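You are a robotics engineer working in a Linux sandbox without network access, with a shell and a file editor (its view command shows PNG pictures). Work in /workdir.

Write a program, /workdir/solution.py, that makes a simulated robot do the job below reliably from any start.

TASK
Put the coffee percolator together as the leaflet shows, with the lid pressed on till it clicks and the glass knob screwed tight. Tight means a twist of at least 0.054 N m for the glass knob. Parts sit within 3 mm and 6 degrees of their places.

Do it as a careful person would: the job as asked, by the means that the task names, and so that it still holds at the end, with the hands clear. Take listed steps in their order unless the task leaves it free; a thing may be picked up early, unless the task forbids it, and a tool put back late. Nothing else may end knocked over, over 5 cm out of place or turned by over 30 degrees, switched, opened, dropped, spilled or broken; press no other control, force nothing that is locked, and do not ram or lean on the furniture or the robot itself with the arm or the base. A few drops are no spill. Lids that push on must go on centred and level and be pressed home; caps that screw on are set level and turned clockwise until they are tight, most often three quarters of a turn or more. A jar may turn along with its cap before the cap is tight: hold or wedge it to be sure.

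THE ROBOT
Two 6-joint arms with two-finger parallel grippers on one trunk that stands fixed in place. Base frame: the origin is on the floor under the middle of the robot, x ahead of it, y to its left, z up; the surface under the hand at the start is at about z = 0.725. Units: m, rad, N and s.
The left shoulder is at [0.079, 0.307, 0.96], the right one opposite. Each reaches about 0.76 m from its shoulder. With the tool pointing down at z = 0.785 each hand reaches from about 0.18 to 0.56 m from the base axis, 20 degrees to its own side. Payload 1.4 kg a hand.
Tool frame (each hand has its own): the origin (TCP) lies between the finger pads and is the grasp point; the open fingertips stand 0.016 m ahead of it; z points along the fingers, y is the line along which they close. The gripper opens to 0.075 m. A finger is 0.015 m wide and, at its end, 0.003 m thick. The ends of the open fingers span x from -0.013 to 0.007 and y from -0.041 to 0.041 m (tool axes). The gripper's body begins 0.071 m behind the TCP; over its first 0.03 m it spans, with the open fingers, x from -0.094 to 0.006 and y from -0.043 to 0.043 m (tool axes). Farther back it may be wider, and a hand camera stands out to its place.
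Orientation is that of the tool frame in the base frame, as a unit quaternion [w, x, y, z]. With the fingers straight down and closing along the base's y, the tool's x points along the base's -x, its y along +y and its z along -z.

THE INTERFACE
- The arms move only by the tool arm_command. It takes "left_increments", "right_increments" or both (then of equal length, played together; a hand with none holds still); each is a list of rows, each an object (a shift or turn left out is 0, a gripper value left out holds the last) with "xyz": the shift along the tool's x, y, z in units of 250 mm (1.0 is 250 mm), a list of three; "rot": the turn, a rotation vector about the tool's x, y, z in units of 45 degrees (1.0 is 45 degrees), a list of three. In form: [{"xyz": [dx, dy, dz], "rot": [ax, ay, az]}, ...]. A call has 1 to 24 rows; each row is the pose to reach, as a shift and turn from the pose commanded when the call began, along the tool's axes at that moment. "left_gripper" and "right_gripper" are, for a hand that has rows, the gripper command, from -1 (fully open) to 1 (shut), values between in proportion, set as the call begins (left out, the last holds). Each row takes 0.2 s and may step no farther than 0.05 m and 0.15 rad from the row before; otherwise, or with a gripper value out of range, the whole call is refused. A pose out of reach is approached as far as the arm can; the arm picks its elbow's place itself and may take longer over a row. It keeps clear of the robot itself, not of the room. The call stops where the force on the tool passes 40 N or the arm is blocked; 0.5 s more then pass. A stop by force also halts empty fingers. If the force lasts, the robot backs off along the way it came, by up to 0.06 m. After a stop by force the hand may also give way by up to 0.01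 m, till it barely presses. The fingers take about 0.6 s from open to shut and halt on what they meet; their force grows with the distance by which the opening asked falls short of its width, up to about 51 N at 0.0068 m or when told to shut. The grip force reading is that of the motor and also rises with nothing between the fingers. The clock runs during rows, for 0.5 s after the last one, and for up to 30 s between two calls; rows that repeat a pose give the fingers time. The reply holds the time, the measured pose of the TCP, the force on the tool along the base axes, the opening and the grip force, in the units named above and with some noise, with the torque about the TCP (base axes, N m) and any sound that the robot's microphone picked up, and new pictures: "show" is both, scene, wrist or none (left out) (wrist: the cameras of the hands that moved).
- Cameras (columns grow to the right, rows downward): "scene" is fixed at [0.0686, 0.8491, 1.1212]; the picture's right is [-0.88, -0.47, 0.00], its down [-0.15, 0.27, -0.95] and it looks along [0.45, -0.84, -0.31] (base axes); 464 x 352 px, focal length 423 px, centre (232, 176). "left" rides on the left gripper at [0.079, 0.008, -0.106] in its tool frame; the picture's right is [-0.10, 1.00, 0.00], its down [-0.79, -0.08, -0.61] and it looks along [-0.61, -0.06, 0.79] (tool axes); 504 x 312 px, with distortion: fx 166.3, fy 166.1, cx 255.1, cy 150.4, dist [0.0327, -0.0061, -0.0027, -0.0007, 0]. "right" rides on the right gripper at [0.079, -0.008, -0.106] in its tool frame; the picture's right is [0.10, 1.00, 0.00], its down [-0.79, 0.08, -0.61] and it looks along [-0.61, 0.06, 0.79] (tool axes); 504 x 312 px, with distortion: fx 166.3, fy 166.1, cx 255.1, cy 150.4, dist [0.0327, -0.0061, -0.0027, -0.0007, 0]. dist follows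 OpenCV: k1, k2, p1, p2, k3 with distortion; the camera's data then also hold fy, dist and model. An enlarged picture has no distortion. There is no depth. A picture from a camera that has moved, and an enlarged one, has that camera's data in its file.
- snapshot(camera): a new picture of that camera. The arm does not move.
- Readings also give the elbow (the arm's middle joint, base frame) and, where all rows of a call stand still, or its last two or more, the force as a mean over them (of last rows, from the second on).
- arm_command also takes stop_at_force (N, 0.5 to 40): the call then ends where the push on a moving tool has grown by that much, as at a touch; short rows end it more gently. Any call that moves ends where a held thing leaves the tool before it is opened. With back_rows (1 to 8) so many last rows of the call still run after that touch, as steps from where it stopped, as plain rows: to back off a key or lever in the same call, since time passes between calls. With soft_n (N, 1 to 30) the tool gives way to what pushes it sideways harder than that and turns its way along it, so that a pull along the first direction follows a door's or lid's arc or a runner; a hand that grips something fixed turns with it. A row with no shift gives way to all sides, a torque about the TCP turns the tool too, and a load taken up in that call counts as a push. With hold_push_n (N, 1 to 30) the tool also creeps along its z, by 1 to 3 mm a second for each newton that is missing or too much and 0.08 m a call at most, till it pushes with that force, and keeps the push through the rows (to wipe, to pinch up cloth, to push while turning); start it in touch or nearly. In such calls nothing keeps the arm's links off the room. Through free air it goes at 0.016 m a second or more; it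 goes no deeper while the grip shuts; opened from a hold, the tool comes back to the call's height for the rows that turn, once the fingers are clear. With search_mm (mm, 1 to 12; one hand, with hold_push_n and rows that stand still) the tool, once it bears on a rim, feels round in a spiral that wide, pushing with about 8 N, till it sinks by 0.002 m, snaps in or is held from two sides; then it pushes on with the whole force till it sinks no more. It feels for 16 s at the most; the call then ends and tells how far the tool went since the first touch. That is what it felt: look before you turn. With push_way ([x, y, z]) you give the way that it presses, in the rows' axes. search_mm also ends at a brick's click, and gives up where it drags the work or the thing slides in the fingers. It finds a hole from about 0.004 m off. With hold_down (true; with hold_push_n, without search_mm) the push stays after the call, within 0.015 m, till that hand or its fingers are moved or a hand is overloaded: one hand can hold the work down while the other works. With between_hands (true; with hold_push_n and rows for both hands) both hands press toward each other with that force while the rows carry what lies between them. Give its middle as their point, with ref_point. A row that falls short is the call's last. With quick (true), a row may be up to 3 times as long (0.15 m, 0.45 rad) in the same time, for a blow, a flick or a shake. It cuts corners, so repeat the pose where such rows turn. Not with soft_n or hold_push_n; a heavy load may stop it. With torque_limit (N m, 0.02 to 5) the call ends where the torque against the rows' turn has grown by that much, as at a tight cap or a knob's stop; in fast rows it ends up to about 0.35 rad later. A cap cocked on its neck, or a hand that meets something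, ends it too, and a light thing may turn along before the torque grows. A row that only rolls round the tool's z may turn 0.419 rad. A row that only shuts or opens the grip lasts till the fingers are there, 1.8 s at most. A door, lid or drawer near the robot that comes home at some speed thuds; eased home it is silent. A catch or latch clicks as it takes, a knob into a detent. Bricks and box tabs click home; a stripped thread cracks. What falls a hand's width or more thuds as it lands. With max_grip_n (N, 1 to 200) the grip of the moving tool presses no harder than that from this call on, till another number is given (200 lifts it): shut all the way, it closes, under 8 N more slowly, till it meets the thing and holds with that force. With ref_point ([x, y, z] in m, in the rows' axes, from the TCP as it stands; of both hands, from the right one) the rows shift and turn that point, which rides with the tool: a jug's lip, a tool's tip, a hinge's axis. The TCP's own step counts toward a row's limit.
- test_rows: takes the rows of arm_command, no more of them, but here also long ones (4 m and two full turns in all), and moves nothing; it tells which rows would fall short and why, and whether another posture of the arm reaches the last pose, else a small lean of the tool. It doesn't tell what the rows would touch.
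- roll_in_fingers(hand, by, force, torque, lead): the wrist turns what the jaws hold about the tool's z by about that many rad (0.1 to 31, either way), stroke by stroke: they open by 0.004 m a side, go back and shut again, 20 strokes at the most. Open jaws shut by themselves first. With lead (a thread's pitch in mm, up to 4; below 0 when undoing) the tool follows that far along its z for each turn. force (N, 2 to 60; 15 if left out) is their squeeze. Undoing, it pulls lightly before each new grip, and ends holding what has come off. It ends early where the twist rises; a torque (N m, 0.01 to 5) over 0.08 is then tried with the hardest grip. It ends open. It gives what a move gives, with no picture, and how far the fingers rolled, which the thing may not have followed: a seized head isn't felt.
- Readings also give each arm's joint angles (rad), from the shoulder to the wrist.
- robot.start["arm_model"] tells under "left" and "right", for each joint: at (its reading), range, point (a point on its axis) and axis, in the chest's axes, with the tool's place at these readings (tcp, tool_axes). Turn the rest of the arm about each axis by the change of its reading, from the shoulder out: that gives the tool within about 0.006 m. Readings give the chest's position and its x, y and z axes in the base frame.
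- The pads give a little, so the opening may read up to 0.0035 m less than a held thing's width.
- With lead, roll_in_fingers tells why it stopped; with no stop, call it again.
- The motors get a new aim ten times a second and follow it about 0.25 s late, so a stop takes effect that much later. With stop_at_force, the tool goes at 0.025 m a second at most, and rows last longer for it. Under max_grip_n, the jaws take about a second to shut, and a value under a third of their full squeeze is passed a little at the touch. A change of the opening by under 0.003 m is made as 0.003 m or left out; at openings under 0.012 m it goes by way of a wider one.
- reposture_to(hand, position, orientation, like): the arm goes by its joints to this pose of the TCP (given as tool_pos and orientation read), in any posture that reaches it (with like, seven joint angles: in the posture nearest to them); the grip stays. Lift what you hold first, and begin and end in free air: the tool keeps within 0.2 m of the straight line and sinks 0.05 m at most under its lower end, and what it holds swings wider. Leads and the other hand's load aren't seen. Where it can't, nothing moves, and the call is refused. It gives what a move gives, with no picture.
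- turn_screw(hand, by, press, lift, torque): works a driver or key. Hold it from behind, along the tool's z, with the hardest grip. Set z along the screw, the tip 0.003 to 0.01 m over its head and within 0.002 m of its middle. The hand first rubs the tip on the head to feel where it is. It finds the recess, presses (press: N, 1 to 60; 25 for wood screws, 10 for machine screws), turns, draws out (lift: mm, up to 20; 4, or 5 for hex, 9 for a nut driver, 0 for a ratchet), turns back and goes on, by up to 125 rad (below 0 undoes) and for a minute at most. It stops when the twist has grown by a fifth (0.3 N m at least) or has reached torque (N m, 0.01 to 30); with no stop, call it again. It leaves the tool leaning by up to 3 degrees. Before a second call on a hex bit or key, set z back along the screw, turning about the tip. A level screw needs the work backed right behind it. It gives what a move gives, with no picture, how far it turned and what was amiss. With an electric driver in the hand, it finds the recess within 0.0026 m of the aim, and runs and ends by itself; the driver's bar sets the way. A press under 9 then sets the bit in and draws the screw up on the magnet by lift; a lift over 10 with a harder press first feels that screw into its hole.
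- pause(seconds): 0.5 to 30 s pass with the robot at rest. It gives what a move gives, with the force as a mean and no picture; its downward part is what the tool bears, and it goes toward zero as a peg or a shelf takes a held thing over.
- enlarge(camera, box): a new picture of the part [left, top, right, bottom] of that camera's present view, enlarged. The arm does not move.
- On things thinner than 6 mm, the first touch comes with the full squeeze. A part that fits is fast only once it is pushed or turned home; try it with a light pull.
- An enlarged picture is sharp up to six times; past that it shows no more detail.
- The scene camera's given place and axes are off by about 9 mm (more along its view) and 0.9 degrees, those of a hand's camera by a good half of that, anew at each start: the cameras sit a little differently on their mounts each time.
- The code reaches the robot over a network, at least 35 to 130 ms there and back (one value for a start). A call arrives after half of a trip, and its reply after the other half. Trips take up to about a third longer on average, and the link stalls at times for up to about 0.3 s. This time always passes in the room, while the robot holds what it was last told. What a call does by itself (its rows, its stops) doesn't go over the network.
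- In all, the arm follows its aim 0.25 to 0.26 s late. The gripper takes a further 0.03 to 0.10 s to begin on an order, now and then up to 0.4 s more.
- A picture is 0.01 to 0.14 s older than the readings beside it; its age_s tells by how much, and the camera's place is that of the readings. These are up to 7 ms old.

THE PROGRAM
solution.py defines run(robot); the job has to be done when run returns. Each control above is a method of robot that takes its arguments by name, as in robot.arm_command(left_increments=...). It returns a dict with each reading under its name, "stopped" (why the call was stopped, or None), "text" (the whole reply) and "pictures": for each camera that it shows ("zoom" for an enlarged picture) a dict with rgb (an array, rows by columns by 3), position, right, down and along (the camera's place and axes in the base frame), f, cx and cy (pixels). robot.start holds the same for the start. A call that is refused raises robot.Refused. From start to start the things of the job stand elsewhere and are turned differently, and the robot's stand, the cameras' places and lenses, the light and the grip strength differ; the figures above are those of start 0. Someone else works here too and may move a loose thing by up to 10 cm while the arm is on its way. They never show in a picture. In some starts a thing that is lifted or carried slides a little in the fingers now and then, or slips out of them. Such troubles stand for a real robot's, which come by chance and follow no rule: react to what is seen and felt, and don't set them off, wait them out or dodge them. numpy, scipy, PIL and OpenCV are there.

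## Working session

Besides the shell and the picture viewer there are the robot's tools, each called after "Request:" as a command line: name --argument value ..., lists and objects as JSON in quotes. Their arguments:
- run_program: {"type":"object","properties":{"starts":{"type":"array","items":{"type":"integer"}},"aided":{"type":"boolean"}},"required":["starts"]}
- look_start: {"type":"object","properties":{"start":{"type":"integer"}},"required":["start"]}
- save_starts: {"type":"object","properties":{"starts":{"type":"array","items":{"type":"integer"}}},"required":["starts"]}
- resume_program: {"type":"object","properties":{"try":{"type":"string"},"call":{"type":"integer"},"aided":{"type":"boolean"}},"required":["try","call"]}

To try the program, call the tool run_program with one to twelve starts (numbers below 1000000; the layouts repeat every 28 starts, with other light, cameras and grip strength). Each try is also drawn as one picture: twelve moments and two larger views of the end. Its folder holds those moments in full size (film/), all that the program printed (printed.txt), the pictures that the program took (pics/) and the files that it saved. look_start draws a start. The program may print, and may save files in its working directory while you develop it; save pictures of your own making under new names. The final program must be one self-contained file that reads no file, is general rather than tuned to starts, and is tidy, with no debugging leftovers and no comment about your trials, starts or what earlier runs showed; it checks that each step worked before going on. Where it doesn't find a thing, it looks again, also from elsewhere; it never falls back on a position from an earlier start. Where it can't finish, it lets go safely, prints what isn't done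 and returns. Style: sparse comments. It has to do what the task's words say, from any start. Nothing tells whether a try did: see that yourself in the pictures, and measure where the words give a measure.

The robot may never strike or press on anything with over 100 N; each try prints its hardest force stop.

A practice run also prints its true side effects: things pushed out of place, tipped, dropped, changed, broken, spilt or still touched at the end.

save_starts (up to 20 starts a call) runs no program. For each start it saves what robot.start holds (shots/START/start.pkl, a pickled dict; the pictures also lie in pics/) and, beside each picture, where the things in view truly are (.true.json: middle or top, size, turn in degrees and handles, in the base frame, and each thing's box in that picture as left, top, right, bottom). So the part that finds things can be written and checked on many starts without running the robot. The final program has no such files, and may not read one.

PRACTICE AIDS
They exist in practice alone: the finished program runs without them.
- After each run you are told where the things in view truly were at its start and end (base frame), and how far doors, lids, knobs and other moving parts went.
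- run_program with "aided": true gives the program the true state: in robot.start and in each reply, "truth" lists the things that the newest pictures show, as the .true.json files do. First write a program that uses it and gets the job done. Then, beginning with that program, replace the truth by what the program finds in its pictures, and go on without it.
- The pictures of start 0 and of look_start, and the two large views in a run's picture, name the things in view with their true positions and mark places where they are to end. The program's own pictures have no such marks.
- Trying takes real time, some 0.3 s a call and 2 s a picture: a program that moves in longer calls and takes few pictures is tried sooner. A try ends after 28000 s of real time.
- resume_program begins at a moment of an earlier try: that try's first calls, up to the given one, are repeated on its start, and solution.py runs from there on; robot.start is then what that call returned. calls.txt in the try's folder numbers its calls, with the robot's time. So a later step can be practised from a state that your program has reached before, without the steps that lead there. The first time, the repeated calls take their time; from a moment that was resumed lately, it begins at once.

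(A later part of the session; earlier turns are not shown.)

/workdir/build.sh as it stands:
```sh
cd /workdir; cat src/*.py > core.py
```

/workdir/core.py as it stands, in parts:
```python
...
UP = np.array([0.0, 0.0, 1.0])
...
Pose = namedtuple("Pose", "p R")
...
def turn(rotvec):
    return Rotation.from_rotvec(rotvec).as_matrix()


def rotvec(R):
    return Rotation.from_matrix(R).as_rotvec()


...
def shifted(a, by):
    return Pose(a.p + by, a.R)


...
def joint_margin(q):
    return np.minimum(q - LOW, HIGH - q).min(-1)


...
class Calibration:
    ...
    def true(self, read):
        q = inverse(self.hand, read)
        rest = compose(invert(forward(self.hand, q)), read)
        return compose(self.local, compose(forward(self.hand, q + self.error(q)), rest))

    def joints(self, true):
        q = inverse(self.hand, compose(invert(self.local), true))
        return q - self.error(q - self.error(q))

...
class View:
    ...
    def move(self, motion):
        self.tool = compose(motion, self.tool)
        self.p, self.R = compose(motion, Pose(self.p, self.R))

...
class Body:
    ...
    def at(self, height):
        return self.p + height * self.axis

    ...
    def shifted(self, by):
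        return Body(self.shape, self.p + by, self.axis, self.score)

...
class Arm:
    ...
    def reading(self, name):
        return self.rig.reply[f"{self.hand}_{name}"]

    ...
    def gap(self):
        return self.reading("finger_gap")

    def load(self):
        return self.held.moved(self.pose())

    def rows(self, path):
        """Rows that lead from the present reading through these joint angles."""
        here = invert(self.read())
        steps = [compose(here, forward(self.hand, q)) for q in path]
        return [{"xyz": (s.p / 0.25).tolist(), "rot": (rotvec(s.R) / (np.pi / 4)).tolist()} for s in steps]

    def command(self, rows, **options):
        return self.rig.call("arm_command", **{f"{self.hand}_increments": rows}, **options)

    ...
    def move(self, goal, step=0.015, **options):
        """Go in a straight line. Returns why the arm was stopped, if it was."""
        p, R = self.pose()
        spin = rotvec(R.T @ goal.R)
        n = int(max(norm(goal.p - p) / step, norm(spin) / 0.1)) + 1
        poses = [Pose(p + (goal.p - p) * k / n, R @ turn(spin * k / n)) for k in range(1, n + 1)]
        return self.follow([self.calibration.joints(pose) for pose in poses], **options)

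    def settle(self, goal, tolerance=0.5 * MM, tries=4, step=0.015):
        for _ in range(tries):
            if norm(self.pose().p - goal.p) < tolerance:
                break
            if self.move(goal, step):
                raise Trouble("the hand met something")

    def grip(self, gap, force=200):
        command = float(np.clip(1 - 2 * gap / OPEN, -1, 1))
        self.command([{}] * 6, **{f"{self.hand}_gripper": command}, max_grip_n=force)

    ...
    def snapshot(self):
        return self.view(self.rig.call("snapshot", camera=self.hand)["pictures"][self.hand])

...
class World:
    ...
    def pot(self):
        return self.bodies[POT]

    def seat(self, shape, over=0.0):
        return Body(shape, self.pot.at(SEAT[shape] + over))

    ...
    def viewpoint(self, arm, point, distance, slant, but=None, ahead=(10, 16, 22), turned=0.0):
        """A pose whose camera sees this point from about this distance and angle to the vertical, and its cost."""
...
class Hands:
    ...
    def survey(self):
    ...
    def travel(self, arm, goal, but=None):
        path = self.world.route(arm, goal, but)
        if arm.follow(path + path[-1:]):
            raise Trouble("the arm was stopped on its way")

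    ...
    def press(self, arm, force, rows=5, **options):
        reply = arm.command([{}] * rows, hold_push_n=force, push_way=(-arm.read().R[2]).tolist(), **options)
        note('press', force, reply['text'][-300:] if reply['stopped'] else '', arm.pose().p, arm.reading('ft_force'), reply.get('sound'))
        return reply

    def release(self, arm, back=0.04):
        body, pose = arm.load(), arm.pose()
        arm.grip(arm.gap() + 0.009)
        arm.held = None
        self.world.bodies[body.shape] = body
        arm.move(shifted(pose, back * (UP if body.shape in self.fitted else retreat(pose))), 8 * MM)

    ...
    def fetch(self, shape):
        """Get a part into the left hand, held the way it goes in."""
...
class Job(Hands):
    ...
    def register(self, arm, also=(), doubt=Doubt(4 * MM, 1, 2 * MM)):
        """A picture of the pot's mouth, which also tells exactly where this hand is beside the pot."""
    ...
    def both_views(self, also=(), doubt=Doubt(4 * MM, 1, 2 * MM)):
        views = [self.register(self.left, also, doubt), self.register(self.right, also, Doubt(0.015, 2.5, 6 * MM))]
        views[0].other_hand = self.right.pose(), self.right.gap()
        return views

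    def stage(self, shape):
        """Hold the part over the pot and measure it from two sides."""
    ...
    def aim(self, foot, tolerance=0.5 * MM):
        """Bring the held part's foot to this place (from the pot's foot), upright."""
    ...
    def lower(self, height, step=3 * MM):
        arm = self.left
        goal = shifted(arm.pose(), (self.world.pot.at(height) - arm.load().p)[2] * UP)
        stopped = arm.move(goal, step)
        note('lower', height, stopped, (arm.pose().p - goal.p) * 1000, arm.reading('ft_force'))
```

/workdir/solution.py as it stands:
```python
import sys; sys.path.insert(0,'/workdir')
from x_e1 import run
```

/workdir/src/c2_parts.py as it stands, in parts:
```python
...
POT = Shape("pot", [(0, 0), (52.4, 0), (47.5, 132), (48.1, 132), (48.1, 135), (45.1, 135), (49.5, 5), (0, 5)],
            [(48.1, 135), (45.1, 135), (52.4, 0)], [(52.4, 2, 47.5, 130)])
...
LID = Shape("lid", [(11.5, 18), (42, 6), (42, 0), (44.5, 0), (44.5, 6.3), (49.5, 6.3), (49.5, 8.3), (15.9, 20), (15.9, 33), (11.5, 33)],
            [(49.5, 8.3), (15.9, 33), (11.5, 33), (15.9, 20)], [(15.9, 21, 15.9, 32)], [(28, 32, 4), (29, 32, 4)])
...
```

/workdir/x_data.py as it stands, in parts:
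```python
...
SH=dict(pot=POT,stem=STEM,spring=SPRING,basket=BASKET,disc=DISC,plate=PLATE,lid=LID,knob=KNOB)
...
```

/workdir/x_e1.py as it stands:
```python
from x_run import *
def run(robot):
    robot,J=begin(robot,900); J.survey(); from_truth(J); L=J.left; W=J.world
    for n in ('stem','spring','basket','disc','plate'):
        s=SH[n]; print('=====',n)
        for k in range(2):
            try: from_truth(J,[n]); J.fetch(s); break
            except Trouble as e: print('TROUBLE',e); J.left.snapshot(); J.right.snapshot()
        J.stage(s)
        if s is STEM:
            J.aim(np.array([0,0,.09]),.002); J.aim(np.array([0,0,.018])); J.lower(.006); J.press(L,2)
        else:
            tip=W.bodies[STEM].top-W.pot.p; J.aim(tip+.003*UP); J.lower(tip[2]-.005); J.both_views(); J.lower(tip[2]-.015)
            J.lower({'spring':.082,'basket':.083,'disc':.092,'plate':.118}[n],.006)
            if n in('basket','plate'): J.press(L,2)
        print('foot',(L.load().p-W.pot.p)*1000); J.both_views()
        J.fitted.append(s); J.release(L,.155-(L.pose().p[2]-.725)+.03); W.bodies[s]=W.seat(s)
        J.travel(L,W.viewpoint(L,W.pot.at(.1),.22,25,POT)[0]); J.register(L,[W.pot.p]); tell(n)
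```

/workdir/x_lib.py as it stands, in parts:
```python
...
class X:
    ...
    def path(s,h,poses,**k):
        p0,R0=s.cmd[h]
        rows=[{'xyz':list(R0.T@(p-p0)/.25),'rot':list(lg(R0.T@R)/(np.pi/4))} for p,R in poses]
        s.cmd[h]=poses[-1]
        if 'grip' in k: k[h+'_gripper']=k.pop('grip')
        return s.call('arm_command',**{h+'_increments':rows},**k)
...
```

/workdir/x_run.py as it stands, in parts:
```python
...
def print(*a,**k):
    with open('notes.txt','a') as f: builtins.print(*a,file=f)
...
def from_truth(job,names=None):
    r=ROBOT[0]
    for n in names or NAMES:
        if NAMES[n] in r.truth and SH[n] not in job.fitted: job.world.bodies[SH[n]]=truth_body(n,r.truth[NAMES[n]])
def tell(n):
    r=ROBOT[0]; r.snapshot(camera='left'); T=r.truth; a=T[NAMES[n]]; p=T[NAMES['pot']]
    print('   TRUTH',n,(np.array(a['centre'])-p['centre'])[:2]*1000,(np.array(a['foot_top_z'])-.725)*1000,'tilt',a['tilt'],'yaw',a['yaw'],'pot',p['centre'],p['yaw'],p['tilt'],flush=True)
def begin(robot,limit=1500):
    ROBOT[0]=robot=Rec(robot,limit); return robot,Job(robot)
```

View /workdir/start0/pics/000_scene.png

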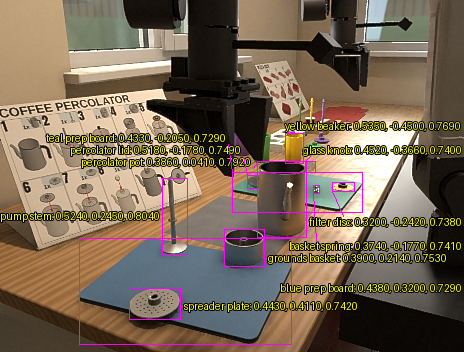

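```bash
cd /workdir; ls runs; ls v | head -80; cat runs/011_start9/notes.txt | cut -c1-170 | head -150
```

```text
002_start0
003_start0
004_start0
004_start2
004_start5
005_start0
006_start2
007_start1
007_start11
007_start12
007_start13
007_start28
007_start3
007_start30
007_start4
007_start6
007_start7
007_start8
007_start9
008_start6
008_start9
009_start29
009_start31
009_start33
009_start40
010_start5
010_start9
011_start5
011_start9
a.png
b.png
dim_basket.png
dim_disc.png
dim_knob.png
dim_lid.png
dim_plate.png
dim_pot.png
dim_spring.png
dim_stem.png
[36 32s] mount 0.6988
[36 33s] mount 0.7365
[36 39s] calibration 0.0014
===== stem
[40 47s] #1 sight left pump stem sc 0.84 d [ 5.5 -7.5 -4.4] da 0.2 tilt 0.2
[40 47s] plan left 0 25 None
[43 50s] #2 sight left pump stem sc 0.83 d [ 0.3 -0.1  0.1] da 0.2 tilt 0.0
[45 52s] #3 sight left pump stem sc 0.82 d [ 0.2  1.1 -0.5] da 0.0 tilt 0.0
[49 55s] gripped 0.0077 53.1 [ 0.261   0.4059 -0.5493]
[51 57s] #4 held left pump stem sc 0.80 d [0.2 0.4 0.8] da 0.2 tilt 0.2
[55 66s] #5 pot left pot sc 0.76 d [ 7.9 -7.1 -3.4] da 0.7 tilt 0.7
[56 67s] #6 pot right pot sc 0.67 d [-12.1   2.9  -6.8] da 1.4 tilt 1.4
[56 67s] #7 held left pump stem sc 0.67 d [-0.7 -0.7 -0.2] da 0.4 tilt 0.9
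[59 71s] #8 pot left pot sc 0.70 d [ 0.2 -0.4  0.1] da 0.4 tilt 0.4
[59 71s] aim [2.2842 1.2407 0.2818] 0.587
[61 73s] #9 pot left pot sc 0.69 d [ 0.1 -0.2  0.1] da 0.1 tilt 0.1
[61 73s] aim [-0.1057 -0.7892 -0.198 ] 0.3726
[64 77s] #10 pot left pot sc 0.82 d [ 0.3 -0.9  0.9] da 0.3 tilt 0.3
[64 77s] aim [-1.3818  0.5712 -1.8914] 0.2839
[66 79s] #11 pot left pot sc 0.82 d [ 0.1  0.1 -0.3] da 0.1 tilt 0.1
[66 79s] aim [ 1.0542 -0.4069 -0.2091] 0.1656
[68 81s] #12 pot left pot sc 0.82 d [ 0.1 -0.6 -0.3] da 0.0 tilt 0.0
[68 81s] aim [0.2241 0.2444 0.3176] 0.1649
[69 82s] lower 0.006 None [-0.6136  1.8084  2.0608] [-3.4, 1.8, -0.5]
[70 83s] press 2  [0.52   0.1113 0.8605] [0.0, -0.9, 3.4] None
foot [0.0743 1.1528 4.679 ]
[71 85s] #13 pot left pot sc 0.81 d [-0.1  1.2 -0.4] da 0.0 tilt 0.0
[72 86s] #14 pot right pot sc 0.84 d [-1.1 -0.5  0.7] da 0.2 tilt 0.2
[76 90s] #15 pot left pot sc 0.71 d [-0.5 -1.2  0.3] da 0.2 tilt 0.2
   TRUTH stem [-2. -3.] [  4. 146.] tilt 0 yaw -129.0 pot [0.519, 0.12, 0.792] 74.0 0
===== spring
[81 96s] #16 sight left spring sc 0.80 d [ 5.9 -0.6  2.2] da 2.5 tilt 2.5
[81 96s] plan left 0 20 None
[84 99s] #17 sight left spring sc 0.77 d [ 0.8 -1.7  0.6] da 0.6 tilt 2.3
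[87 101s] #18 sight left spring sc 0.84 d [-0.5  2.  -1.3] da 0.7 tilt 2.5
[90 104s] gripped 0.0146 52.6 [ 0.2218 -1.416  -0.3868]
[92 106s] #19 held left spring sc 0.89 d [-1.6 -0.6  2.1] da 0.6 tilt 2.6
[96 114s] #20 pot left pot sc 0.74 d [ 0.4  0.7 -1.1] da 0.1 tilt 0.1
[97 115s] #21 pot right pot sc 0.80 d [-12.1   2.7  -5.8] da 1.3 tilt 1.3
[97 116s] #22 held left spring sc 0.75 d [ 2.1  0.1 -2.9] da 1.7 tilt 1.8
[97 116s] #23 stem  pump stem sc 0.67 d [-1.4 -0.8  1.2] da 0.4 tilt 0.4
[100 120s] #24 pot left pot sc 0.77 d [-0.1 -0.6  0.1] da 0.2 tilt 0.2
[100 120s] aim [0.1483 0.1019 0.5399] 0.0392
[101 121s] lower 0.1412 None [-1.1355  0.4969  0.9459] [0.8, -0.4, 1.8]
[102 122s] #25 pot left pot sc 0.78 d [-0.1  0.1 -0.1] da 0.1 tilt 0.1
[103 124s] #26 pot right pot sc 0.83 d [-0.1  0.4 -0. ] da 0.1 tilt 0.1
[104 126s] lower 0.1312 None [-0.539   0.203   0.6801] [0.4, 0.5, 2.7]
[105 127s] lower 0.082 None [ 2.1336 -0.4919  0.8432] [0.6, -0.3, 2.1]
foot [-0.9666  0.0611 82.844 ]
[106 129s] #27 pot left pot sc 0.76 d [ 0.2 -0.2  0. ] da 0.1 tilt 0.1
[107 130s] #28 pot right pot sc 0.81 d [-0.2  0.3 -0.1] da 0.2 tilt 0.2
[111 134s] #29 pot left pot sc 0.72 d [-0.6  1.3 -0.3] da 0.1 tilt 0.1
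   TRUTH spring [-2. -4.] [65. 81.] tilt 0 yaw -95.0 pot [0.519, 0.12, 0.792] 74.0 0
===== basket
[116 141s] #30 sight left basket sc 0.78 d [ 4.8 -9.4  0.1] da 0.5 tilt 0.5
[116 141s] plan left 0 20 None
[120 144s] #31 sight left basket sc 0.79 d [ 0.6 -1.   0. ] da 0.0 tilt 0.5
[123 146s] #32 sight left basket sc 0.82 d [ 0.1  0.5 -0.3] da 0.0 tilt 0.5
[128 150s] gripped 0.0139 52.3 [ 0.3204  0.3647 -1.0092]
[130 153s] #33 held left basket sc 0.78 d [-0.5  0.3  0.9] da 0.2 tilt 0.5
[134 163s] #34 pot left pot sc 0.73 d [0.6 0.5 0.5] da 0.4 tilt 0.4
[135 164s] #35 pot right pot sc 0.72 d [-12.6   1.9  -6. ] da 1.4 tilt 1.4
[135 165s] #36 held left basket sc 0.59 d [ 1.3 -0.  -1.6] da 0.9 tilt 0.6
[135 165s] #37 stem  pump stem sc 0.64 d [-0.1 -0.4  0.5] da 0.6 tilt 1.0
[138 169s] #38 pot left pot sc 0.77 d [-0.2 -1.1  0.5] da 0.2 tilt 0.2
[138 169s] aim [-0.0836  0.6976 -2.6604] 0.2056
[140 171s] #39 pot left pot sc 0.75 d [-0.  -1.2 -0.1] da 0.0 tilt 0.0
[140 171s] aim [0.6066 0.5609 0.0787] 0.0955
[142 173s] #40 pot left pot sc 0.76 d [ 0.  -0.2  0. ] da 0.1 tilt 0.1
[142 173s] aim [0.7176 0.0232 0.7885] 0.0451
[144 175s] #41 pot left pot sc 0.78 d [ 0.1  0.3 -0. ] da 0.0 tilt 0.0
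[144 176s] aim [-0.274  -0.0511  0.2356] 0.0464
[145 177s] lower 0.1417 None [-0.6287 -0.0987  0.2409] [5.6, -2.2, 0.5]
[146 178s] #42 pot left pot sc 0.79 d [-0.1 -0.1  0.3] da 0.1 tilt 0.1
[147 180s] #43 pot right pot sc 0.81 d [0.  2.  0.1] da 0.1 tilt 0.1
[148 182s] lower 0.1317 None [-0.3952  0.1976  0.1467] [2.1, -1.3, 0.7]
[149 184s] lower 0.083 None [-0.3036 -1.5294  1.6965] [-2.8, 1.4, -0.1]
[150 186s] press 2  [0.5174 0.1069 0.8402] [0.0, 0.1, -0.3] None
foot [-1.6679 -2.2491 79.8301]
[151 188s] #44 pot left pot sc 0.76 d [ 0.3  0.1 -0.6] da 0.2 tilt 0.2
[152 189s] #45 pot right pot sc 0.81 d [-0.3 -0.   0. ] da 0.1 tilt 0.1
[156 194s] #46 pot left pot sc 0.73 d [-0.5  1.4  0.1] da 0.0 tilt 0.0
   TRUTH basket [-2. -4.] [ 81. 121.] tilt 0 yaw 145.0 pot [0.519, 0.12, 0.792] 74.0 0
===== disc
[161 200s] #47 sight right filter disc sc 0.82 d [10.5 -3.5  1.8] da 12.6 tilt 12.6
[161 200s] plan right 0 45 (array([0.368, 0.   , 0.725]), array([0., 0., 1.]))
[166 204s] #48 sight right filter disc sc 0.67 d [ 1.2 -0.8  0.8] da 1.6 tilt 14.1
[168 206s] #49 sight right filter disc sc 0.60 d [ 0.1  0.2 -0.9] da 1.1 tilt 13.2
[173 210s] gripped 0.0228 52.8 [ 0.2811  0.1397 -0.0932]
[175 213s] #50 held right filter disc sc 0.64 d [-0.  -0.4  0.1] da 1.4 tilt 12.7
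[177 218s] #51 held right filter disc sc 0.69 d [-0.2  2.4 -0.3] da 0.5 tilt 0.5
[180 222s] press 2  [ 0.3633 -0.0049  0.7429] [-1.3, -2.4, 3.7] None
[180 222s] put down [ 2.497   2.4739 -1.3466]
[182 225s] plan left 0 20 None
[187 231s] #52 sight left filter disc sc 0.73 d [-2.8  2.  -4.6] da 1.0 tilt 1.0
[189 232s] #53 sight left filter disc sc 0.64 d [ 0.3  0.5 -0.1] da 0.1 tilt 0.9
[194 236s] gripped 0.0237 53.0 [0.8432 0.4404 1.2769]
[196 238s] #54 held left filter disc sc 0.70 d [-1.8 -0.6 -0.5] da 0.8 tilt 1.2
[200 247s] #55 pot left pot sc 0.73 d [-0.  -0.3 -2.5] da 1.3 tilt 1.3
[201 249s] #56 pot right pot sc 0.67 d [-12.6   1.   -6.1] da 1.1 tilt 1.1
[201 249s] #57 held left filter disc sc 0.74 d [ 1.8 -0.7 -1.5] da 0.3 tilt 1.1
[201 250s] #58 stem  pump stem sc 0.70 d [ 0.1 -0.1  0.9] da 0.7 tilt 0.4
[204 253s] #59 pot left pot sc 0.72 d [-0.1 -0.9  0.1] da 0.1 tilt 0.1
[204 253s] aim [ 1.7527  0.0031 -0.2933] 0.1936
[206 256s] #60 pot left pot sc 0.73 d [ 0.2 -0.5  0.6] da 0.1 tilt 0.1
[206 256s] aim [-0.2151  0.9892 -1.7181] 0.2703
[208 258s] #61 pot left pot sc 0.73 d [-0.1 -0.2 -0.9] da 0.1 tilt 0.1
[208 258s] aim [ 0.272  -1.4244  1.1861] 0.0848
[210 260s] #62 pot left pot sc 0.73 d [0.2 2.  0.3] da 0.1 tilt 0.1
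[210 260s] aim [-1.2285 -0.8206 -0.7066] 0.1155
[212 262s] #63 pot left pot sc 0.72 d [-0.1  0.5 -0.3] da 0.1 tilt 0.1
[212 262s] aim [-0.402  -0.7106 -0.3079] 0.0951
[214 264s] #64 pot left pot sc 0.73 d [-0.1  0.2  0.1] da 0.0 tilt 0.0
[214 264s] aim [ 0.2959 -0.7967  1.3035] 0.1176
[215 266s] lower 0.1425 None [-0.5113  1.3043  1.0203] [2.8, -1.8, 0.0]
[216 267s] #65 pot left pot sc 0.73 d [-0.1 -0.4  0.4] da 0.1 tilt 0.1
[217 268s] #66 pot right pot sc 0.69 d [-0.2 -1.   0.2] da 0.1 tilt 0.1
[218 270s] lower 0.1325 None [ 0.176  -0.0894 -0.6966] [-2.6, -0.1, 0.5]
[219 271s] lower 0.092 None [0.688  0.1479 2.0318] [2.8, -1.3, 0.2]
foot [-0.6794  0.2396 94.0676]
[220 273s] #67 pot left pot sc 0.74 d [ 0.3 -0.2 -0.6] da 0.1 tilt 0.1
[221 274s] #68 pot right pot sc 0.83 d [ 0.3  2.  -0.3] da 1.1 tilt 1.1
[225 279s] #69 pot left pot sc 0.70 d [-0.2 -1.7  0.3] da 0.1 tilt 0.1
   TRUTH disc [-3. -3.] [84. 95.] tilt 0 yaw 63.0 pot [0.519, 0.12, 0.792] 74.0 0
===== plate
[230 286s] #70 sight left spreader plate sc 0.78 d [  6.2 -10.5  -0.8] da 1.1 tilt 1.1
[230 286s] plan left 0 20 None
[234 289s] #71 sight left spreader plate sc 0.72 d [ 0.1 -0.8 -0.3] da 0.2 tilt 1.3
[236 291s] #72 sight left spreader plate sc 0.67 d [-0.1 -0.   0.1] da 0.1 tilt 1.3
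[241 295s] gripped 0.0167 53.3 [-0.7615 -0.2849  0.7386]
[243 297s] #73 held left spreader plate sc 0.67 d [ 0.9  0.2 -1. ] da 0.4 tilt 1.7
[247 307s] #74 pot left pot sc 0.74 d [0.4 2.3 1.5] da 0.3 tilt 0.3
[248 308s] #75 pot right pot sc 0.65 d [-13.8   0.7  -5.9] da 1.2 tilt 1.2
[248 308s] #76 held left spreader plate sc 0.56 d [-0.5 -0.4  0.3] da 0.4 tilt 1.1
[248 309s] #77 stem  pump stem sc 0.69 d [-0.1 -0.6  0.3] da 0.5 tilt 0.6
[251 313s] #78 pot left pot sc 0.78 d [-0.2 -1.  -0.1] da 0.1 tilt 0.1
[251 313s] aim [1.6074 0.6104 0.2308] 0.2482
[253 315s] #79 pot left pot sc 0.77 d [ 0.1 -1.3  0.4] da 0.1 tilt 0.1
[253 315s] aim [ 0.0309  2.034  -1.8846] 0.2235
[255 317s] #80 pot left pot sc 0.77 d [ 0.  -0.1  0.1] da 0.0 tilt 0.0
[255 317s] aim [-0.9596  0.2305  0.344 ] 0.0447
[257 319s] #81 pot left pot sc 0.77 d [-0.1  0.3 -0.7] da 0.0 tilt 0.0
[257 319s] aim [ 0.0306 -0.8712  2.3326] 0.181
[259 321s] #82 pot left pot sc 0.77 d [-0.1 -0.   0.1] da 0.0 tilt 0.0
[259 321s] aim [-0.376  -1.0721  0.8432] 0.1677
[261 323s] #83 pot left pot sc 0.77 d [0.  1.6 0.2] da 0.0 tilt 0.0
[261 323s] aim [ 0.0401 -1.3095  0.093 ] 0.1429
[262 325s] lower 0.1429 None [ 0.0092  0.1907 -0.3562] [-5.7, 3.3, -2.5]
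[263 326s] #84 pot left pot sc 0.78 d [-0.  -0.  -0.2] da 0.1 tilt 0.1
[264 327s] #85 pot right pot sc 0.81 d [1.3 1.3 0. ] da 1.3 tilt 1.3
```

```bash
cd /workdir; cat runs/011_start9/printed.txt | tail -30; python3 -c "
import json
d=json.load(open('shots/0/pics/000_scene.true.json')) if __import__('os').path.exists('shots/0/pics/000_scene.true.json') else None
print(json.dumps(d)[:3000])"; ls shots shots/0 shots/0/pics
```

```text
{"time_s": 0.0, "things": [{"name": "percolator pot", "centre": [0.386, 0.041, 0.792], "size": [0.186, 0.105, 0.135], "yaw": -59.0, "tilt": 0, "foot_top_z": [0.725, 0.86], "box": [257, 161, 306, 237]}, {"name": "pump stem", "centre": [0.524, 0.245, 0.804], "size": [0.048, 0.048, 0.142], "yaw": -127.0, "tilt": 0, "foot_top_z": [0.733, 0.875], "box": [162, 178, 187, 254]}, {"name": "basket spring", "centre": [0.374, -0.177, 0.741], "size": [0.016, 0.016, 0.016], "yaw": 126.0, "tilt": 0, "foot_top_z": [0.733, 0.749], "box": [313, 185, 319, 193]}, {"name": "grounds basket", "centre": [0.39, 0.214, 0.753], "size": [0.073, 0.071, 0.04], "yaw": -170.0, "tilt": 0, "foot_top_z": [0.733, 0.773], "box": [224, 229, 264, 266]}, {"name": "filter disc", "centre": [0.32, -0.242, 0.738], "size": [0.058, 0.055, 0.011], "yaw": -110.0, "tilt": 0, "foot_top_z": [0.733, 0.744], "box": [332, 182, 354, 191]}, {"name": "spreader plate", "centre": [0.443, 0.411, 0.742], "size": [0.075, 0.075, 0.018], "yaw": 158.0, "tilt": 0, "foot_top_z": [0.733, 0.751], "box": [129, 288, 180, 319]}, {"name": "percolator lid", "centre": [0.518, -0.178, 0.749], "size": [0.099, 0.099, 0.033], "yaw": 102.0, "tilt": 0, "foot_top_z": [0.733, 0.766], "box": [247, 175, 259, 188]}, {"name": "glass knob", "centre": [0.452, -0.366, 0.74], "size": [0.032, 0.032, 0.031], "yaw": -108.0, "tilt":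 180, "foot_top_z": [0.725, 0.756], "box": [305, 161, 315, 172]}, {"name": "blue prep board", "centre": [0.438, 0.32, 0.729], "size": [0.22, 0.3, 0.008], "yaw": -83.0, "tilt": 0, "foot_top_z": [0.725, 0.733], "box": [79, 238, 291, 344]}, {"name": "teal prep board", "centre": [0.433, -0.205, 0.729], "size": [0.22, 0.3, 0.008], "yaw": -92.0, "tilt": 0, "foot_top_z": [0.725, 0.733], "box": [232, 172, 362, 212]}, {"name": "yellow beaker", "centre": [0.535, -0.45, 0.769], "size": [0.06, 0.058, 0.088], "yaw": -90.0, "tilt": 0, "foot_top_z": [0.725, 0.813], "box": [285, 133, 303, 163]}]}
shots:
0
1
10
11
12
13
2
3
4
5
6
7
8
9

shots/0:
pics
start.pkl

shots/0/pics:
000_left.json
000_left.png
000_left.true.json
000_right.json
000_right.png
000_right.true.json
000_scene.json
000_scene.png
000_scene.true.json
```

```bash
cd /workdir; cat mont.py; ls pics | head; python3 -c "
from PIL import Image
for n in ('lid','knob'): print(Image.open(f'v/dim_{n}.png').size)"; ls runs/002_start0/pics runs/003_start0/pics | head -60
```

```text
import sys,cv2,numpy as np
def mont(ims,cols,out,scale=1.0,labels=None):
    ims=[cv2.imread(i) if isinstance(i,str) else i for i in ims]
    ims=[cv2.resize(i,None,fx=scale,fy=scale,interpolation=cv2.INTER_CUBIC if scale>1 else cv2.INTER_AREA) for i in ims]
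    h=max(i.shape[0] for i in ims);w=max(i.shape[1] for i in ims)
    rows=(len(ims)+cols-1)//cols
    M=np.zeros((rows*h,cols*w,3),np.uint8)
    for k,i in enumerate(ims):
        if labels: cv2.putText(i,str(labels[k]),(3,14),0,0.5,(0,255,255),1)
        M[k//cols*h:k//cols*h+i.shape[0],k%cols*w:k%cols*w+i.shape[1]]=i
    cv2.imwrite(out,M)
if __name__=='__main__':
    out,cols,scale=sys.argv[1],int(sys.argv[2]),float(sys.argv[3])
    fs=sys.argv[4:]
    mont(fs,cols,out,scale,[f.split('/')[-1][:-4] if 'shots' not in f else f.split('/')[1] for f in fs])
(2016, 626)
(2016, 626)
runs/002_start0/pics:
000_left.json
000_left.png
000_right.json
000_right.png
000_scene.json
000_scene.png
001_zoom.json
001_zoom.png
002_zoom.json
002_zoom.png
003_zoom.json
003_zoom.png
004_zoom.json
004_zoom.png
005_zoom.json
005_zoom.png
006_zoom.json
006_zoom.png
007_zoom.json
007_zoom.png
008_zoom.json
008_zoom.png
009_zoom.json
009_zoom.png
010_zoom.json
010_zoom.png

runs/003_start0/pics:
000_left.json
000_left.png
000_right.json
000_right.png
000_scene.json
000_scene.png
001_left.json
001_left.png
002_left.json
002_left.png
003_left.json
003_left.png
004_left.json
004_left.png
006_left.json
006_left.png
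007_left.json
007_left.png
008_left.json
008_left.png
010_left.json
010_left.png
011_left.json
011_left.png
013_left.json
013_left.png
014_right.json
014_right.png
015_right.json
015_right.png
017_right.json
```

View /workdir/v/dim_lid.png

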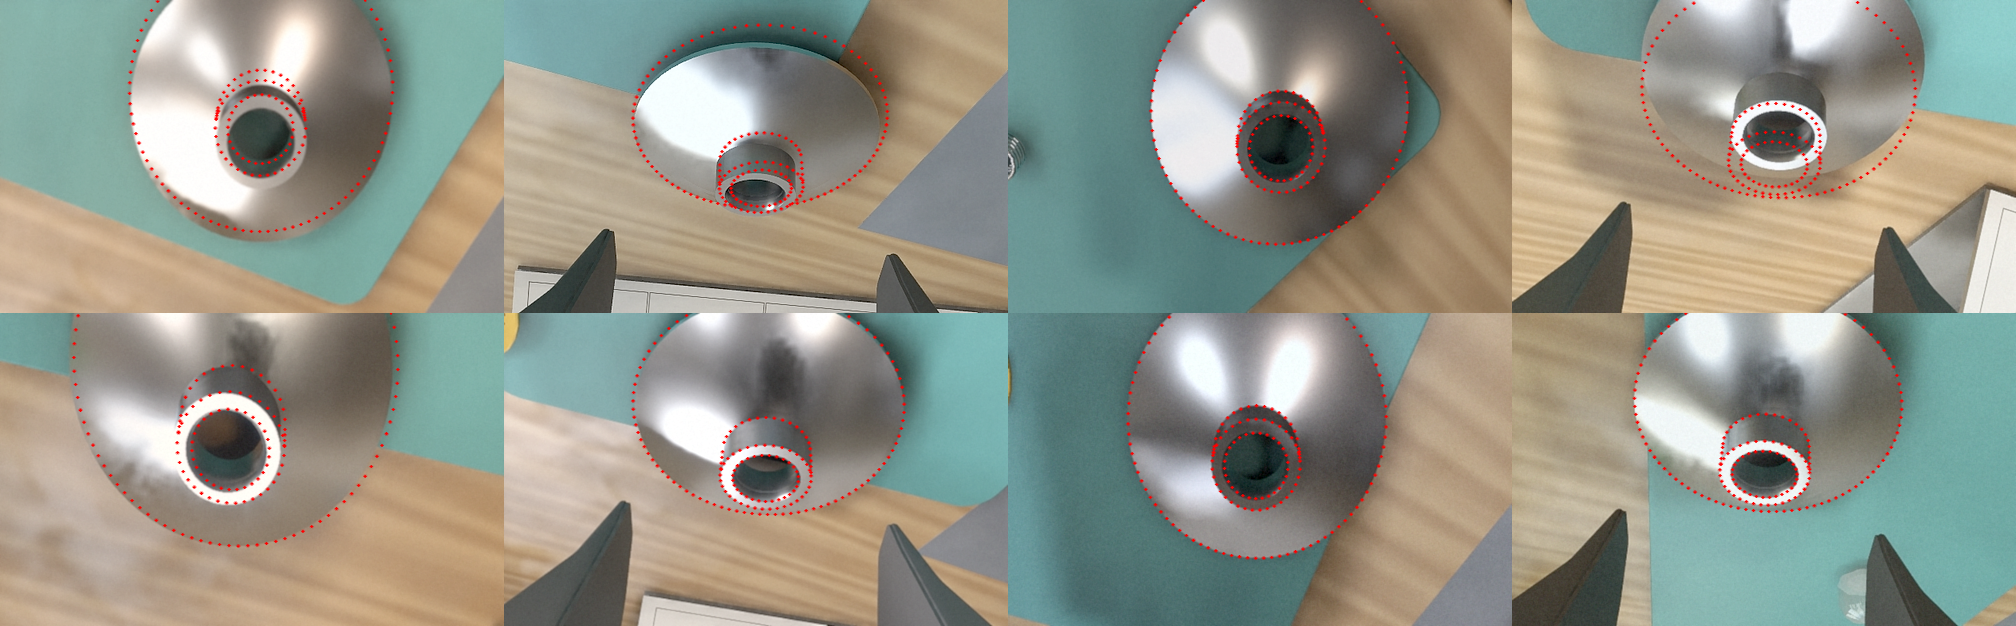

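View /workdir/v/dim_knob.png

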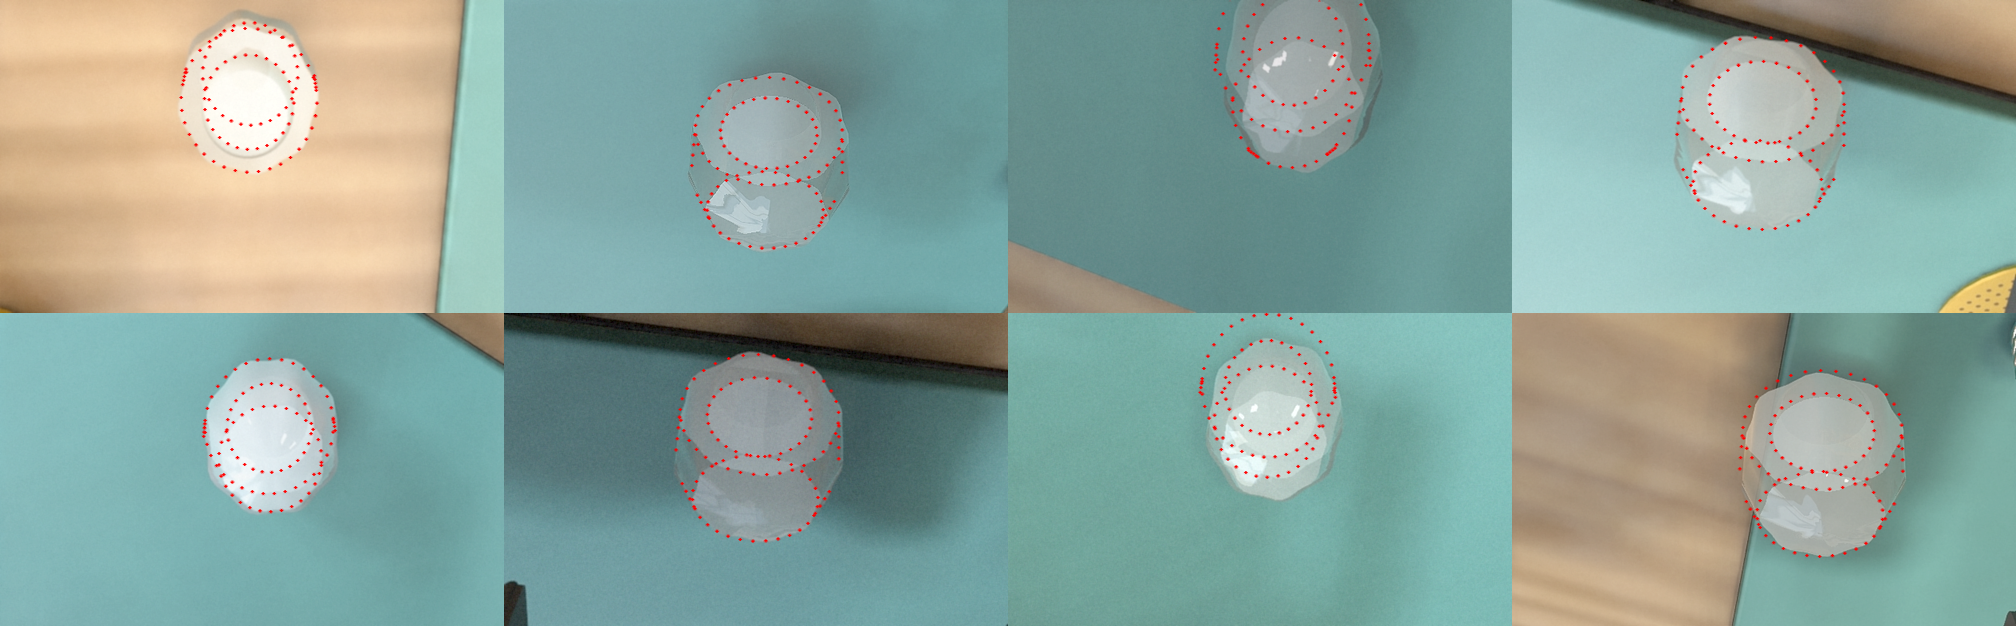

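```bash
cd /workdir; sed -i 's/^SEAT = .*/SEAT = {STEM: 4 * MM, SPRING: 65 * MM, BASKET: 81 * MM, DISC: 84 * MM, PLATE: 115 * MM, LID: 128.7 * MM, KNOB: 154.7 * MM}/' src/c2_parts.py; ./build.sh
cat > x_e2.py <<'EOF'
from x_run import *
def stroke(J,L,a0,a1,centre,**opt):
    pose=L.pose(); n=int(abs(a1-a0)/8)+1
    ps=[]
    for a in np.radians(np.linspace(0,a1-a0,n+1)[1:]):
        R=turn(UP*a); ps.append(Pose(centre+R@(pose.p-centre),R@pose.R))
    q=[L.calibration.joints(p) for p in ps]
    r=L.command(L.rows(q+q[-1:]),**opt)
    print('stroke',a0,a1,'margin %.2f'%min(joint_margin(x) for x in q),r['stopped'],(L.pose().p-ps[-1].p)*1000,np.degrees(rotvec(L.pose().R@ps[-1].R.T)),L.reading('ft_force'),L.reading('moment'),L.gap(),L.reading('finger_force'),r.get('sound'))
    return r
def run(robot):
    robot,J=begin(robot,900); J.survey(); from_truth(J); L=J.left; W=J.world
    for n in ('lid','knob'):
        s=SH[n]; print('=====',n)
        for k in range(2):
            try: from_truth(J,[n]); J.fetch(s); break
            except Trouble as e: print('TROUBLE',e); J.left.snapshot(); J.right.snapshot()
        J.stage(s)
        if s is LID:
            J.aim(np.array([0,0,.141])); J.lower(.134); J.both_views()
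            for f in (2,6,10,15,22,30):
                r=J.press(L,f); print(r['text'][-420:]); print([k for k in r if not k.startswith(('left','right'))]); tell(n)
                print('foot',(L.load().p-W.pot.p)*1000)
                if 'click' in r['text']: break
            J.both_views()
            J.fitted.append(s); J.release(L,.04); W.bodies[s]=W.seat(s)
            J.travel(L,W.viewpoint(L,W.pot.at(.1),.22,25,POT)[0]); J.register(L,[W.pot.p]); tell(n)
        else:
            J.aim(np.array([0,0,.166])); J.lower(.160); J.both_views(); J.press(L,3); tell(n); J.both_views()
            print('foot',(L.load().p-W.pot.p)*1000)
            c=L.load().p; home=L.pose()
            L.grip(0,8)
            stroke(J,L,0,-30,c); tell(n)
            for k in range(9):
                L.grip(.045); stroke(J,L,-30,30,c)
                R=turn(UP*np.radians(30)); L.settle(Pose(c+R@(home.p-c),R@home.R),tries=2)
                L.grip(0,8); stroke(J,L,30,-30,c); tell(n); tell('lid')
            L.grip(.045); L.move(shifted(L.pose(),.04*UP)); tell(n)
EOF
echo 'from x_e2 import run' > solution.py
```

```text
(no output)
```

Request:
run_program --starts '[5,9]' --aided true

```text
start 5: the program crashed; ended at 0 s after 0 calls; force stops 0; side effects: none; picture: runs/012_start5/film.png
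truly, at the start (base frame, m): percolator pot middle [0.437, 0.166, 0.792], turned -78.0 degrees; pump stem middle [0.565, 0.361, 0.804], turned -49.0 degrees; basket spring middle [0.355, -0.017, 0.741], turned 16.0 degrees; grounds basket middle [0.42, 0.369, 0.753], turned -23.0 degrees; filter disc middle [0.457, -0.041, 0.738], turned -54.0 degrees; spreader plate middle [0.477, 0.485, 0.742], turned 143.0 degrees; percolator lid middle [0.602, -0.01, 0.749], turned 110.0 degrees; glass knob middle [0.568, -0.161, 0.748], turned -126.0 degrees; yellow beaker middle [0.585, -0.35, 0.769], turned -90.0 degrees; yellow beaker lid middle [0.575, -0.455, 0.735], turned -90.0 degrees; green beaker lid middle [0.575, -0.55, 0.735], turned -90.0 degrees; purple beaker lid middle [0.575, -0.645, 0.735], turned -90.0 degrees
truly, at the end (base frame, m): percolator pot middle [0.437, 0.166, 0.792], turned -78.0 degrees; pump stem middle [0.565, 0.361, 0.804], turned -49.0 degrees; basket spring middle [0.355, -0.017, 0.741], turned 16.0 degrees; grounds basket middle [0.42, 0.369, 0.753], turned -23.0 degrees; filter disc middle [0.457, -0.041, 0.738], turned -54.0 degrees; spreader plate middle [0.477, 0.485, 0.742], turned 143.0 degrees; percolator lid middle [0.602, -0.01, 0.749], turned 110.0 degrees; glass knob middle [0.568, -0.161, 0.748], turned -126.0 degrees; yellow beaker middle [0.585, -0.35, 0.769], turned -90.0 degrees; yellow beaker lid middle [0.575, -0.455, 0.735], turned -90.0 degrees; green beaker lid middle [0.575, -0.55, 0.735], turned -90.0 degrees; purple beaker lid middle [0.575, -0.645, 0.735], turned -90.0 degrees
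Traceback (most recent call last):
  File "solution.py", line 1, in <module>
    from x_e2 import run
ModuleNotFoundError: No module named 'x_e2'

start 9: the program crashed; ended at 0 s after 0 calls; force stops 0; side effects: none; picture: runs/012_start9/film.png
truly, at the start (base frame, m): percolator pot middle [0.519, 0.12, 0.792], turned 74.0 degrees; pump stem middle [0.429, 0.321, 0.804], turned -116.0 degrees; basket spring middle [0.363, -0.086, 0.741], turned -128.0 degrees; grounds basket middle [0.43, 0.445, 0.753], turned -175.0 degrees; filter disc middle [0.536, -0.252, 0.736], turned -4.0 degrees; spreader plate middle [0.55, 0.402, 0.742], turned -63.0 degrees; percolator lid middle [0.538, -0.135, 0.749], turned -105.0 degrees; glass knob middle [0.299, -0.161, 0.748], turned 85.0 degrees; teal prep board middle [0.412, -0.148, 0.729], turned -82.0 degrees; blue prep board middle [0.462, 0.354, 0.729], turned -91.0 degrees; yellow beaker middle [0.535, -0.4, 0.769], turned -90.0 degrees
truly, at the end (base frame, m): percolator pot middle [0.519, 0.12, 0.792], turned 74.0 degrees; pump stem middle [0.429, 0.321, 0.804], turned -116.0 degrees; basket spring middle [0.363, -0.086, 0.741], turned -128.0 degrees; grounds basket middle [0.43, 0.445, 0.753], turned -175.0 degrees; filter disc middle [0.536, -0.252, 0.736], turned -4.0 degrees; spreader plate middle [0.55, 0.402, 0.742], turned -63.0 degrees; percolator lid middle [0.538, -0.135, 0.749], turned -105.0 degrees; glass knob middle [0.299, -0.161, 0.748], turned 85.0 degrees; teal prep board middle [0.412, -0.148, 0.729], turned -82.0 degrees; blue prep board middle [0.462, 0.354, 0.729], turned -91.0 degrees; yellow beaker middle [0.535, -0.4, 0.769], turned -90.0 degrees
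Traceback (most recent call last):
  File "solution.py", line 1, in <module>
    from x_e2 import run
ModuleNotFoundError: No module named 'x_e2'
```

```bash
cd /workdir; cat > use.sh <<'EOF'
cd /workdir; ./build.sh; printf "import sys; sys.path.insert(0,'/workdir')\nfrom $1 import run\n" > solution.py
EOF
chmod +x use.sh; ./use.sh x_e2; cat solution.py
```

```text
import sys; sys.path.insert(0,'/workdir')
from x_e2 import run
```

Request:
run_program --starts '[5,9]' --aided true

```text
start 5: the program crashed; ended at 97 s after 88 calls; force stops 0; side effects: perc lid is still touched; picture: runs/013_start5/film.png
truly, at the start (base frame, m): percolator pot middle [0.437, 0.166, 0.792], turned -78.0 degrees; pump stem middle [0.565, 0.361, 0.804], turned -49.0 degrees; basket spring middle [0.355, -0.017, 0.741], turned 16.0 degrees; grounds basket middle [0.42, 0.369, 0.753], turned -23.0 degrees; filter disc middle [0.457, -0.041, 0.738], turned -54.0 degrees; spreader plate middle [0.477, 0.485, 0.742], turned 143.0 degrees; percolator lid middle [0.602, -0.01, 0.749], turned 110.0 degrees; glass knob middle [0.568, -0.161, 0.748], turned -126.0 degrees; yellow beaker middle [0.585, -0.35, 0.769], turned -90.0 degrees; yellow beaker lid middle [0.575, -0.455, 0.735], turned -90.0 degrees; green beaker lid middle [0.575, -0.55, 0.735], turned -90.0 degrees; purple beaker lid middle [0.575, -0.645, 0.735], turned -90.0 degrees
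truly, at the end (base frame, m): percolator pot middle [0.458, 0.159, 0.793], turned -78.0 degrees; pump stem middle [0.565, 0.361, 0.804], turned -49.0 degrees; basket spring middle [0.355, -0.017, 0.741], turned 16.0 degrees; grounds basket middle [0.42, 0.369, 0.753], turned -23.0 degrees; filter disc middle [0.457, -0.041, 0.738], turned -54.0 degrees; spreader plate middle [0.477, 0.485, 0.742], turned 143.0 degrees; percolator lid middle [0.457, 0.162, 0.87], turned 129.0 degrees; glass knob middle [0.568, -0.161, 0.748], turned -126.0 degrees; teal prep board middle [0.487, -0.102, 0.729], turned -84.0 degrees; blue prep board middle [0.519, 0.438, 0.729], turned -91.0 degrees; percolator leaflet middle [0.836, 0.179, 0.858], turned -100.0 degrees
Traceback (most recent call last):
  File "/workdir/x_e2.py", line 25, in run
    J.both_views()
    ~~~~~~~~~~~~^^
  File "/workdir/core.py", line 1266, in both_views
    views = [self.register(self.left, also, doubt), self.register(self.right, also, Doubt(0.015, 2.5, 6 * MM))]
             ~~~~~~~~~~~~~^^^^^^^^^^^^^^^^^^^^^^^^
  File "/workdir/core.py", line 1250, in register
    raise Trouble("the pot is not where it was")
core.Trouble: the pot is not where it was

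start 9: the program crashed; ended at 156 s after 118 calls; force stops 0; side effects: none; picture: runs/013_start9/film.png
truly, at the start (base frame, m): percolator pot middle [0.519, 0.12, 0.792], turned 74.0 degrees; pump stem middle [0.429, 0.321, 0.804], turned -116.0 degrees; basket spring middle [0.363, -0.086, 0.741], turned -128.0 degrees; grounds basket middle [0.43, 0.445, 0.753], turned -175.0 degrees; filter disc middle [0.536, -0.252, 0.736], turned -4.0 degrees; spreader plate middle [0.55, 0.402, 0.742], turned -63.0 degrees; percolator lid middle [0.538, -0.135, 0.749], turned -105.0 degrees; glass knob middle [0.299, -0.161, 0.748], turned 85.0 degrees; teal prep board middle [0.412, -0.148, 0.729], turned -82.0 degrees; blue prep board middle [0.462, 0.354, 0.729], turned -91.0 degrees; yellow beaker middle [0.535, -0.4, 0.769], turned -90.0 degrees
truly, at the end (base frame, m): percolator pot middle [0.504, 0.127, 0.792], turned 44.0 degrees; pump stem middle [0.429, 0.321, 0.804], turned -116.0 degrees; basket spring middle [0.363, -0.086, 0.741], turned -128.0 degrees; grounds basket middle [0.43, 0.445, 0.753], turned -175.0 degrees; filter disc middle [0.536, -0.252, 0.736], turned -4.0 degrees; spreader plate middle [0.55, 0.402, 0.742], turned -63.0 degrees; percolator lid middle [0.502, 0.125, 0.87], turned -49.0 degrees; glass knob middle [0.299, -0.161, 0.748], turned 85.0 degrees; percolator leaflet middle [0.777, 0.077, 0.858], turned -82.0 degrees; blue prep board middle [0.462, 0.354, 0.729], turned -91.0 degrees; teal prep board middle [0.412, -0.148, 0.729], turned -82.0 degrees
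Traceback (most recent call last):
  File "/workdir/x_e2.py", line 27, in run
    J.travel(L,W.viewpoint(L,W.pot.at(.1),.22,25,POT)[0]); J.register(L,[W.pot.p]); tell(n)
                                                           ~~~~~~~~~~^^^^^^^^^^^^^
  File "/workdir/core.py", line 1250, in register
    raise Trouble("the pot is not where it was")
core.Trouble: the pot is not where it was
```

```bash
cd /workdir; cat runs/013_start5/notes.txt | cut -c1-260 | tail -60
```

```text
   TRUTH lid [0. 3.] [129. 162.] tilt 0 yaw 128.0 pot [0.436, 0.166, 0.793] -79.0 0
foot [  2.0787   0.1296 127.8645]
[80 113s] press 10  [0.4312 0.162  0.8906] [-4.2, 0.9, 8.2] None
.1, -0.8, -0.3]
right_mean force: [-0.59, -0.52, 0.07]
right_moment: [-0.04, 0.02, -0.03]
right_finger_gap: 0.0745
right_finger_force: 0.1
right_joint angles: [0.925, 0.117, 0.0, 1.792, 0.316, 1.569, 0.059]
right_elbow: [0.0899, -0.2602, 1.222]
left joints allow a turn about the tool's z of: [2.269, -1.92]
chest position: [-0.0001, 0.0001, 0.9599]
chest axes: [[1.0, 0.0, 0.0003], [0.0, 1.0, 0.0], [-0.0003, 0.0, 1.0]]
['stopped', 'text', 'time_s', 'chest position', 'chest axes', 'truth', 'pictures']
   TRUTH lid [1. 3.] [129. 163.] tilt 0 yaw 128.0 pot [0.436, 0.166, 0.793] -79.0 0
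foot [  2.5201  -0.0892 127.2214]
[82 116s] press 15  [0.4316 0.1622 0.8895] [-7.3, 1.5, 12.8] None
1]
right_mean force: [-0.48, -0.41, -0.08]
right_moment: [0.02, -0.01, -0.01]
right_finger_gap: 0.0745
right_finger_force: 0.1
right_joint angles: [0.925, 0.117, 0.0, 1.792, 0.316, 1.569, 0.059]
right_elbow: [0.0899, -0.2602, 1.222]
left joints allow a turn about the tool's z of: [2.269, -1.92]
chest position: [-0.0002, 0.0001, 0.9599]
chest axes: [[1.0, 0.0, 0.0003], [0.0, 1.0, 0.0], [-0.0003, 0.0, 1.0]]
heard: snap
['stopped', 'text', 'time_s', 'chest position', 'chest axes', 'heard', 'truth', 'pictures']
   TRUTH lid [0. 2.] [128. 162.] tilt 1 yaw 128.0 pot [0.437, 0.166, 0.793] -79.0 1
foot [  3.0944   0.0129 126.1042]
[84 118s] press 22  [0.4392 0.1592 0.887 ] [-8.6, 2.5, 20.8] None
-0.1, 0.1, -0.4]
right_mean force: [-0.5, -0.24, 0.26]
right_moment: [-0.02, 0.03, -0.03]
right_finger_gap: 0.0745
right_finger_force: 0.1
right_joint angles: [0.925, 0.117, 0.0, 1.792, 0.316, 1.569, 0.059]
right_elbow: [0.0899, -0.2602, 1.222]
left joints allow a turn about the tool's z of: [2.269, -1.92]
chest position: [-0.0004, 0.0001, 0.9599]
chest axes: [[1.0, 0.0, 0.0006], [0.0, 1.0, 0.0], [-0.0006, 0.0, 1.0]]
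['stopped', 'text', 'time_s', 'chest position', 'chest axes', 'truth', 'pictures']
   TRUTH lid [0. 3.] [128. 162.] tilt 1 yaw 129.0 pot [0.445, 0.163, 0.793] -78.0 1
foot [ 12.027   -3.2507 124.0047]
[86 121s] press 30  [0.4491 0.156  0.8815] [-8.7, 3.1, 24.3] None
, -0.2, 0.4]
right_mean force: [-0.36, -0.52, 0.11]
right_moment: [0.0, 0.02, -0.02]
right_finger_gap: 0.0745
right_finger_force: 0.1
right_joint angles: [0.925, 0.117, 0.0, 1.792, 0.316, 1.569, 0.059]
right_elbow: [0.0899, -0.2602, 1.222]
left joints allow a turn about the tool's z of: [2.269, -1.92]
chest position: [-0.0004, -0.0, 0.9599]
chest axes: [[1.0, 0.0, 0.0006], [0.0, 1.0, 0.0001], [-0.0006, -0.0001, 1.0]]
['stopped', 'text', 'time_s', 'chest position', 'chest axes', 'truth', 'pictures']
   TRUTH lid [-1.  3.] [128. 161.] tilt 0 yaw 129.0 pot [0.458, 0.159, 0.793] -78.0 0
foot [ 23.8326  -7.1253 119.2429]
[88 123s] #16 pot left pot sc 0.34 d [ 7.4 -2.6 -1.7] da 1.8 tilt 1.8
```

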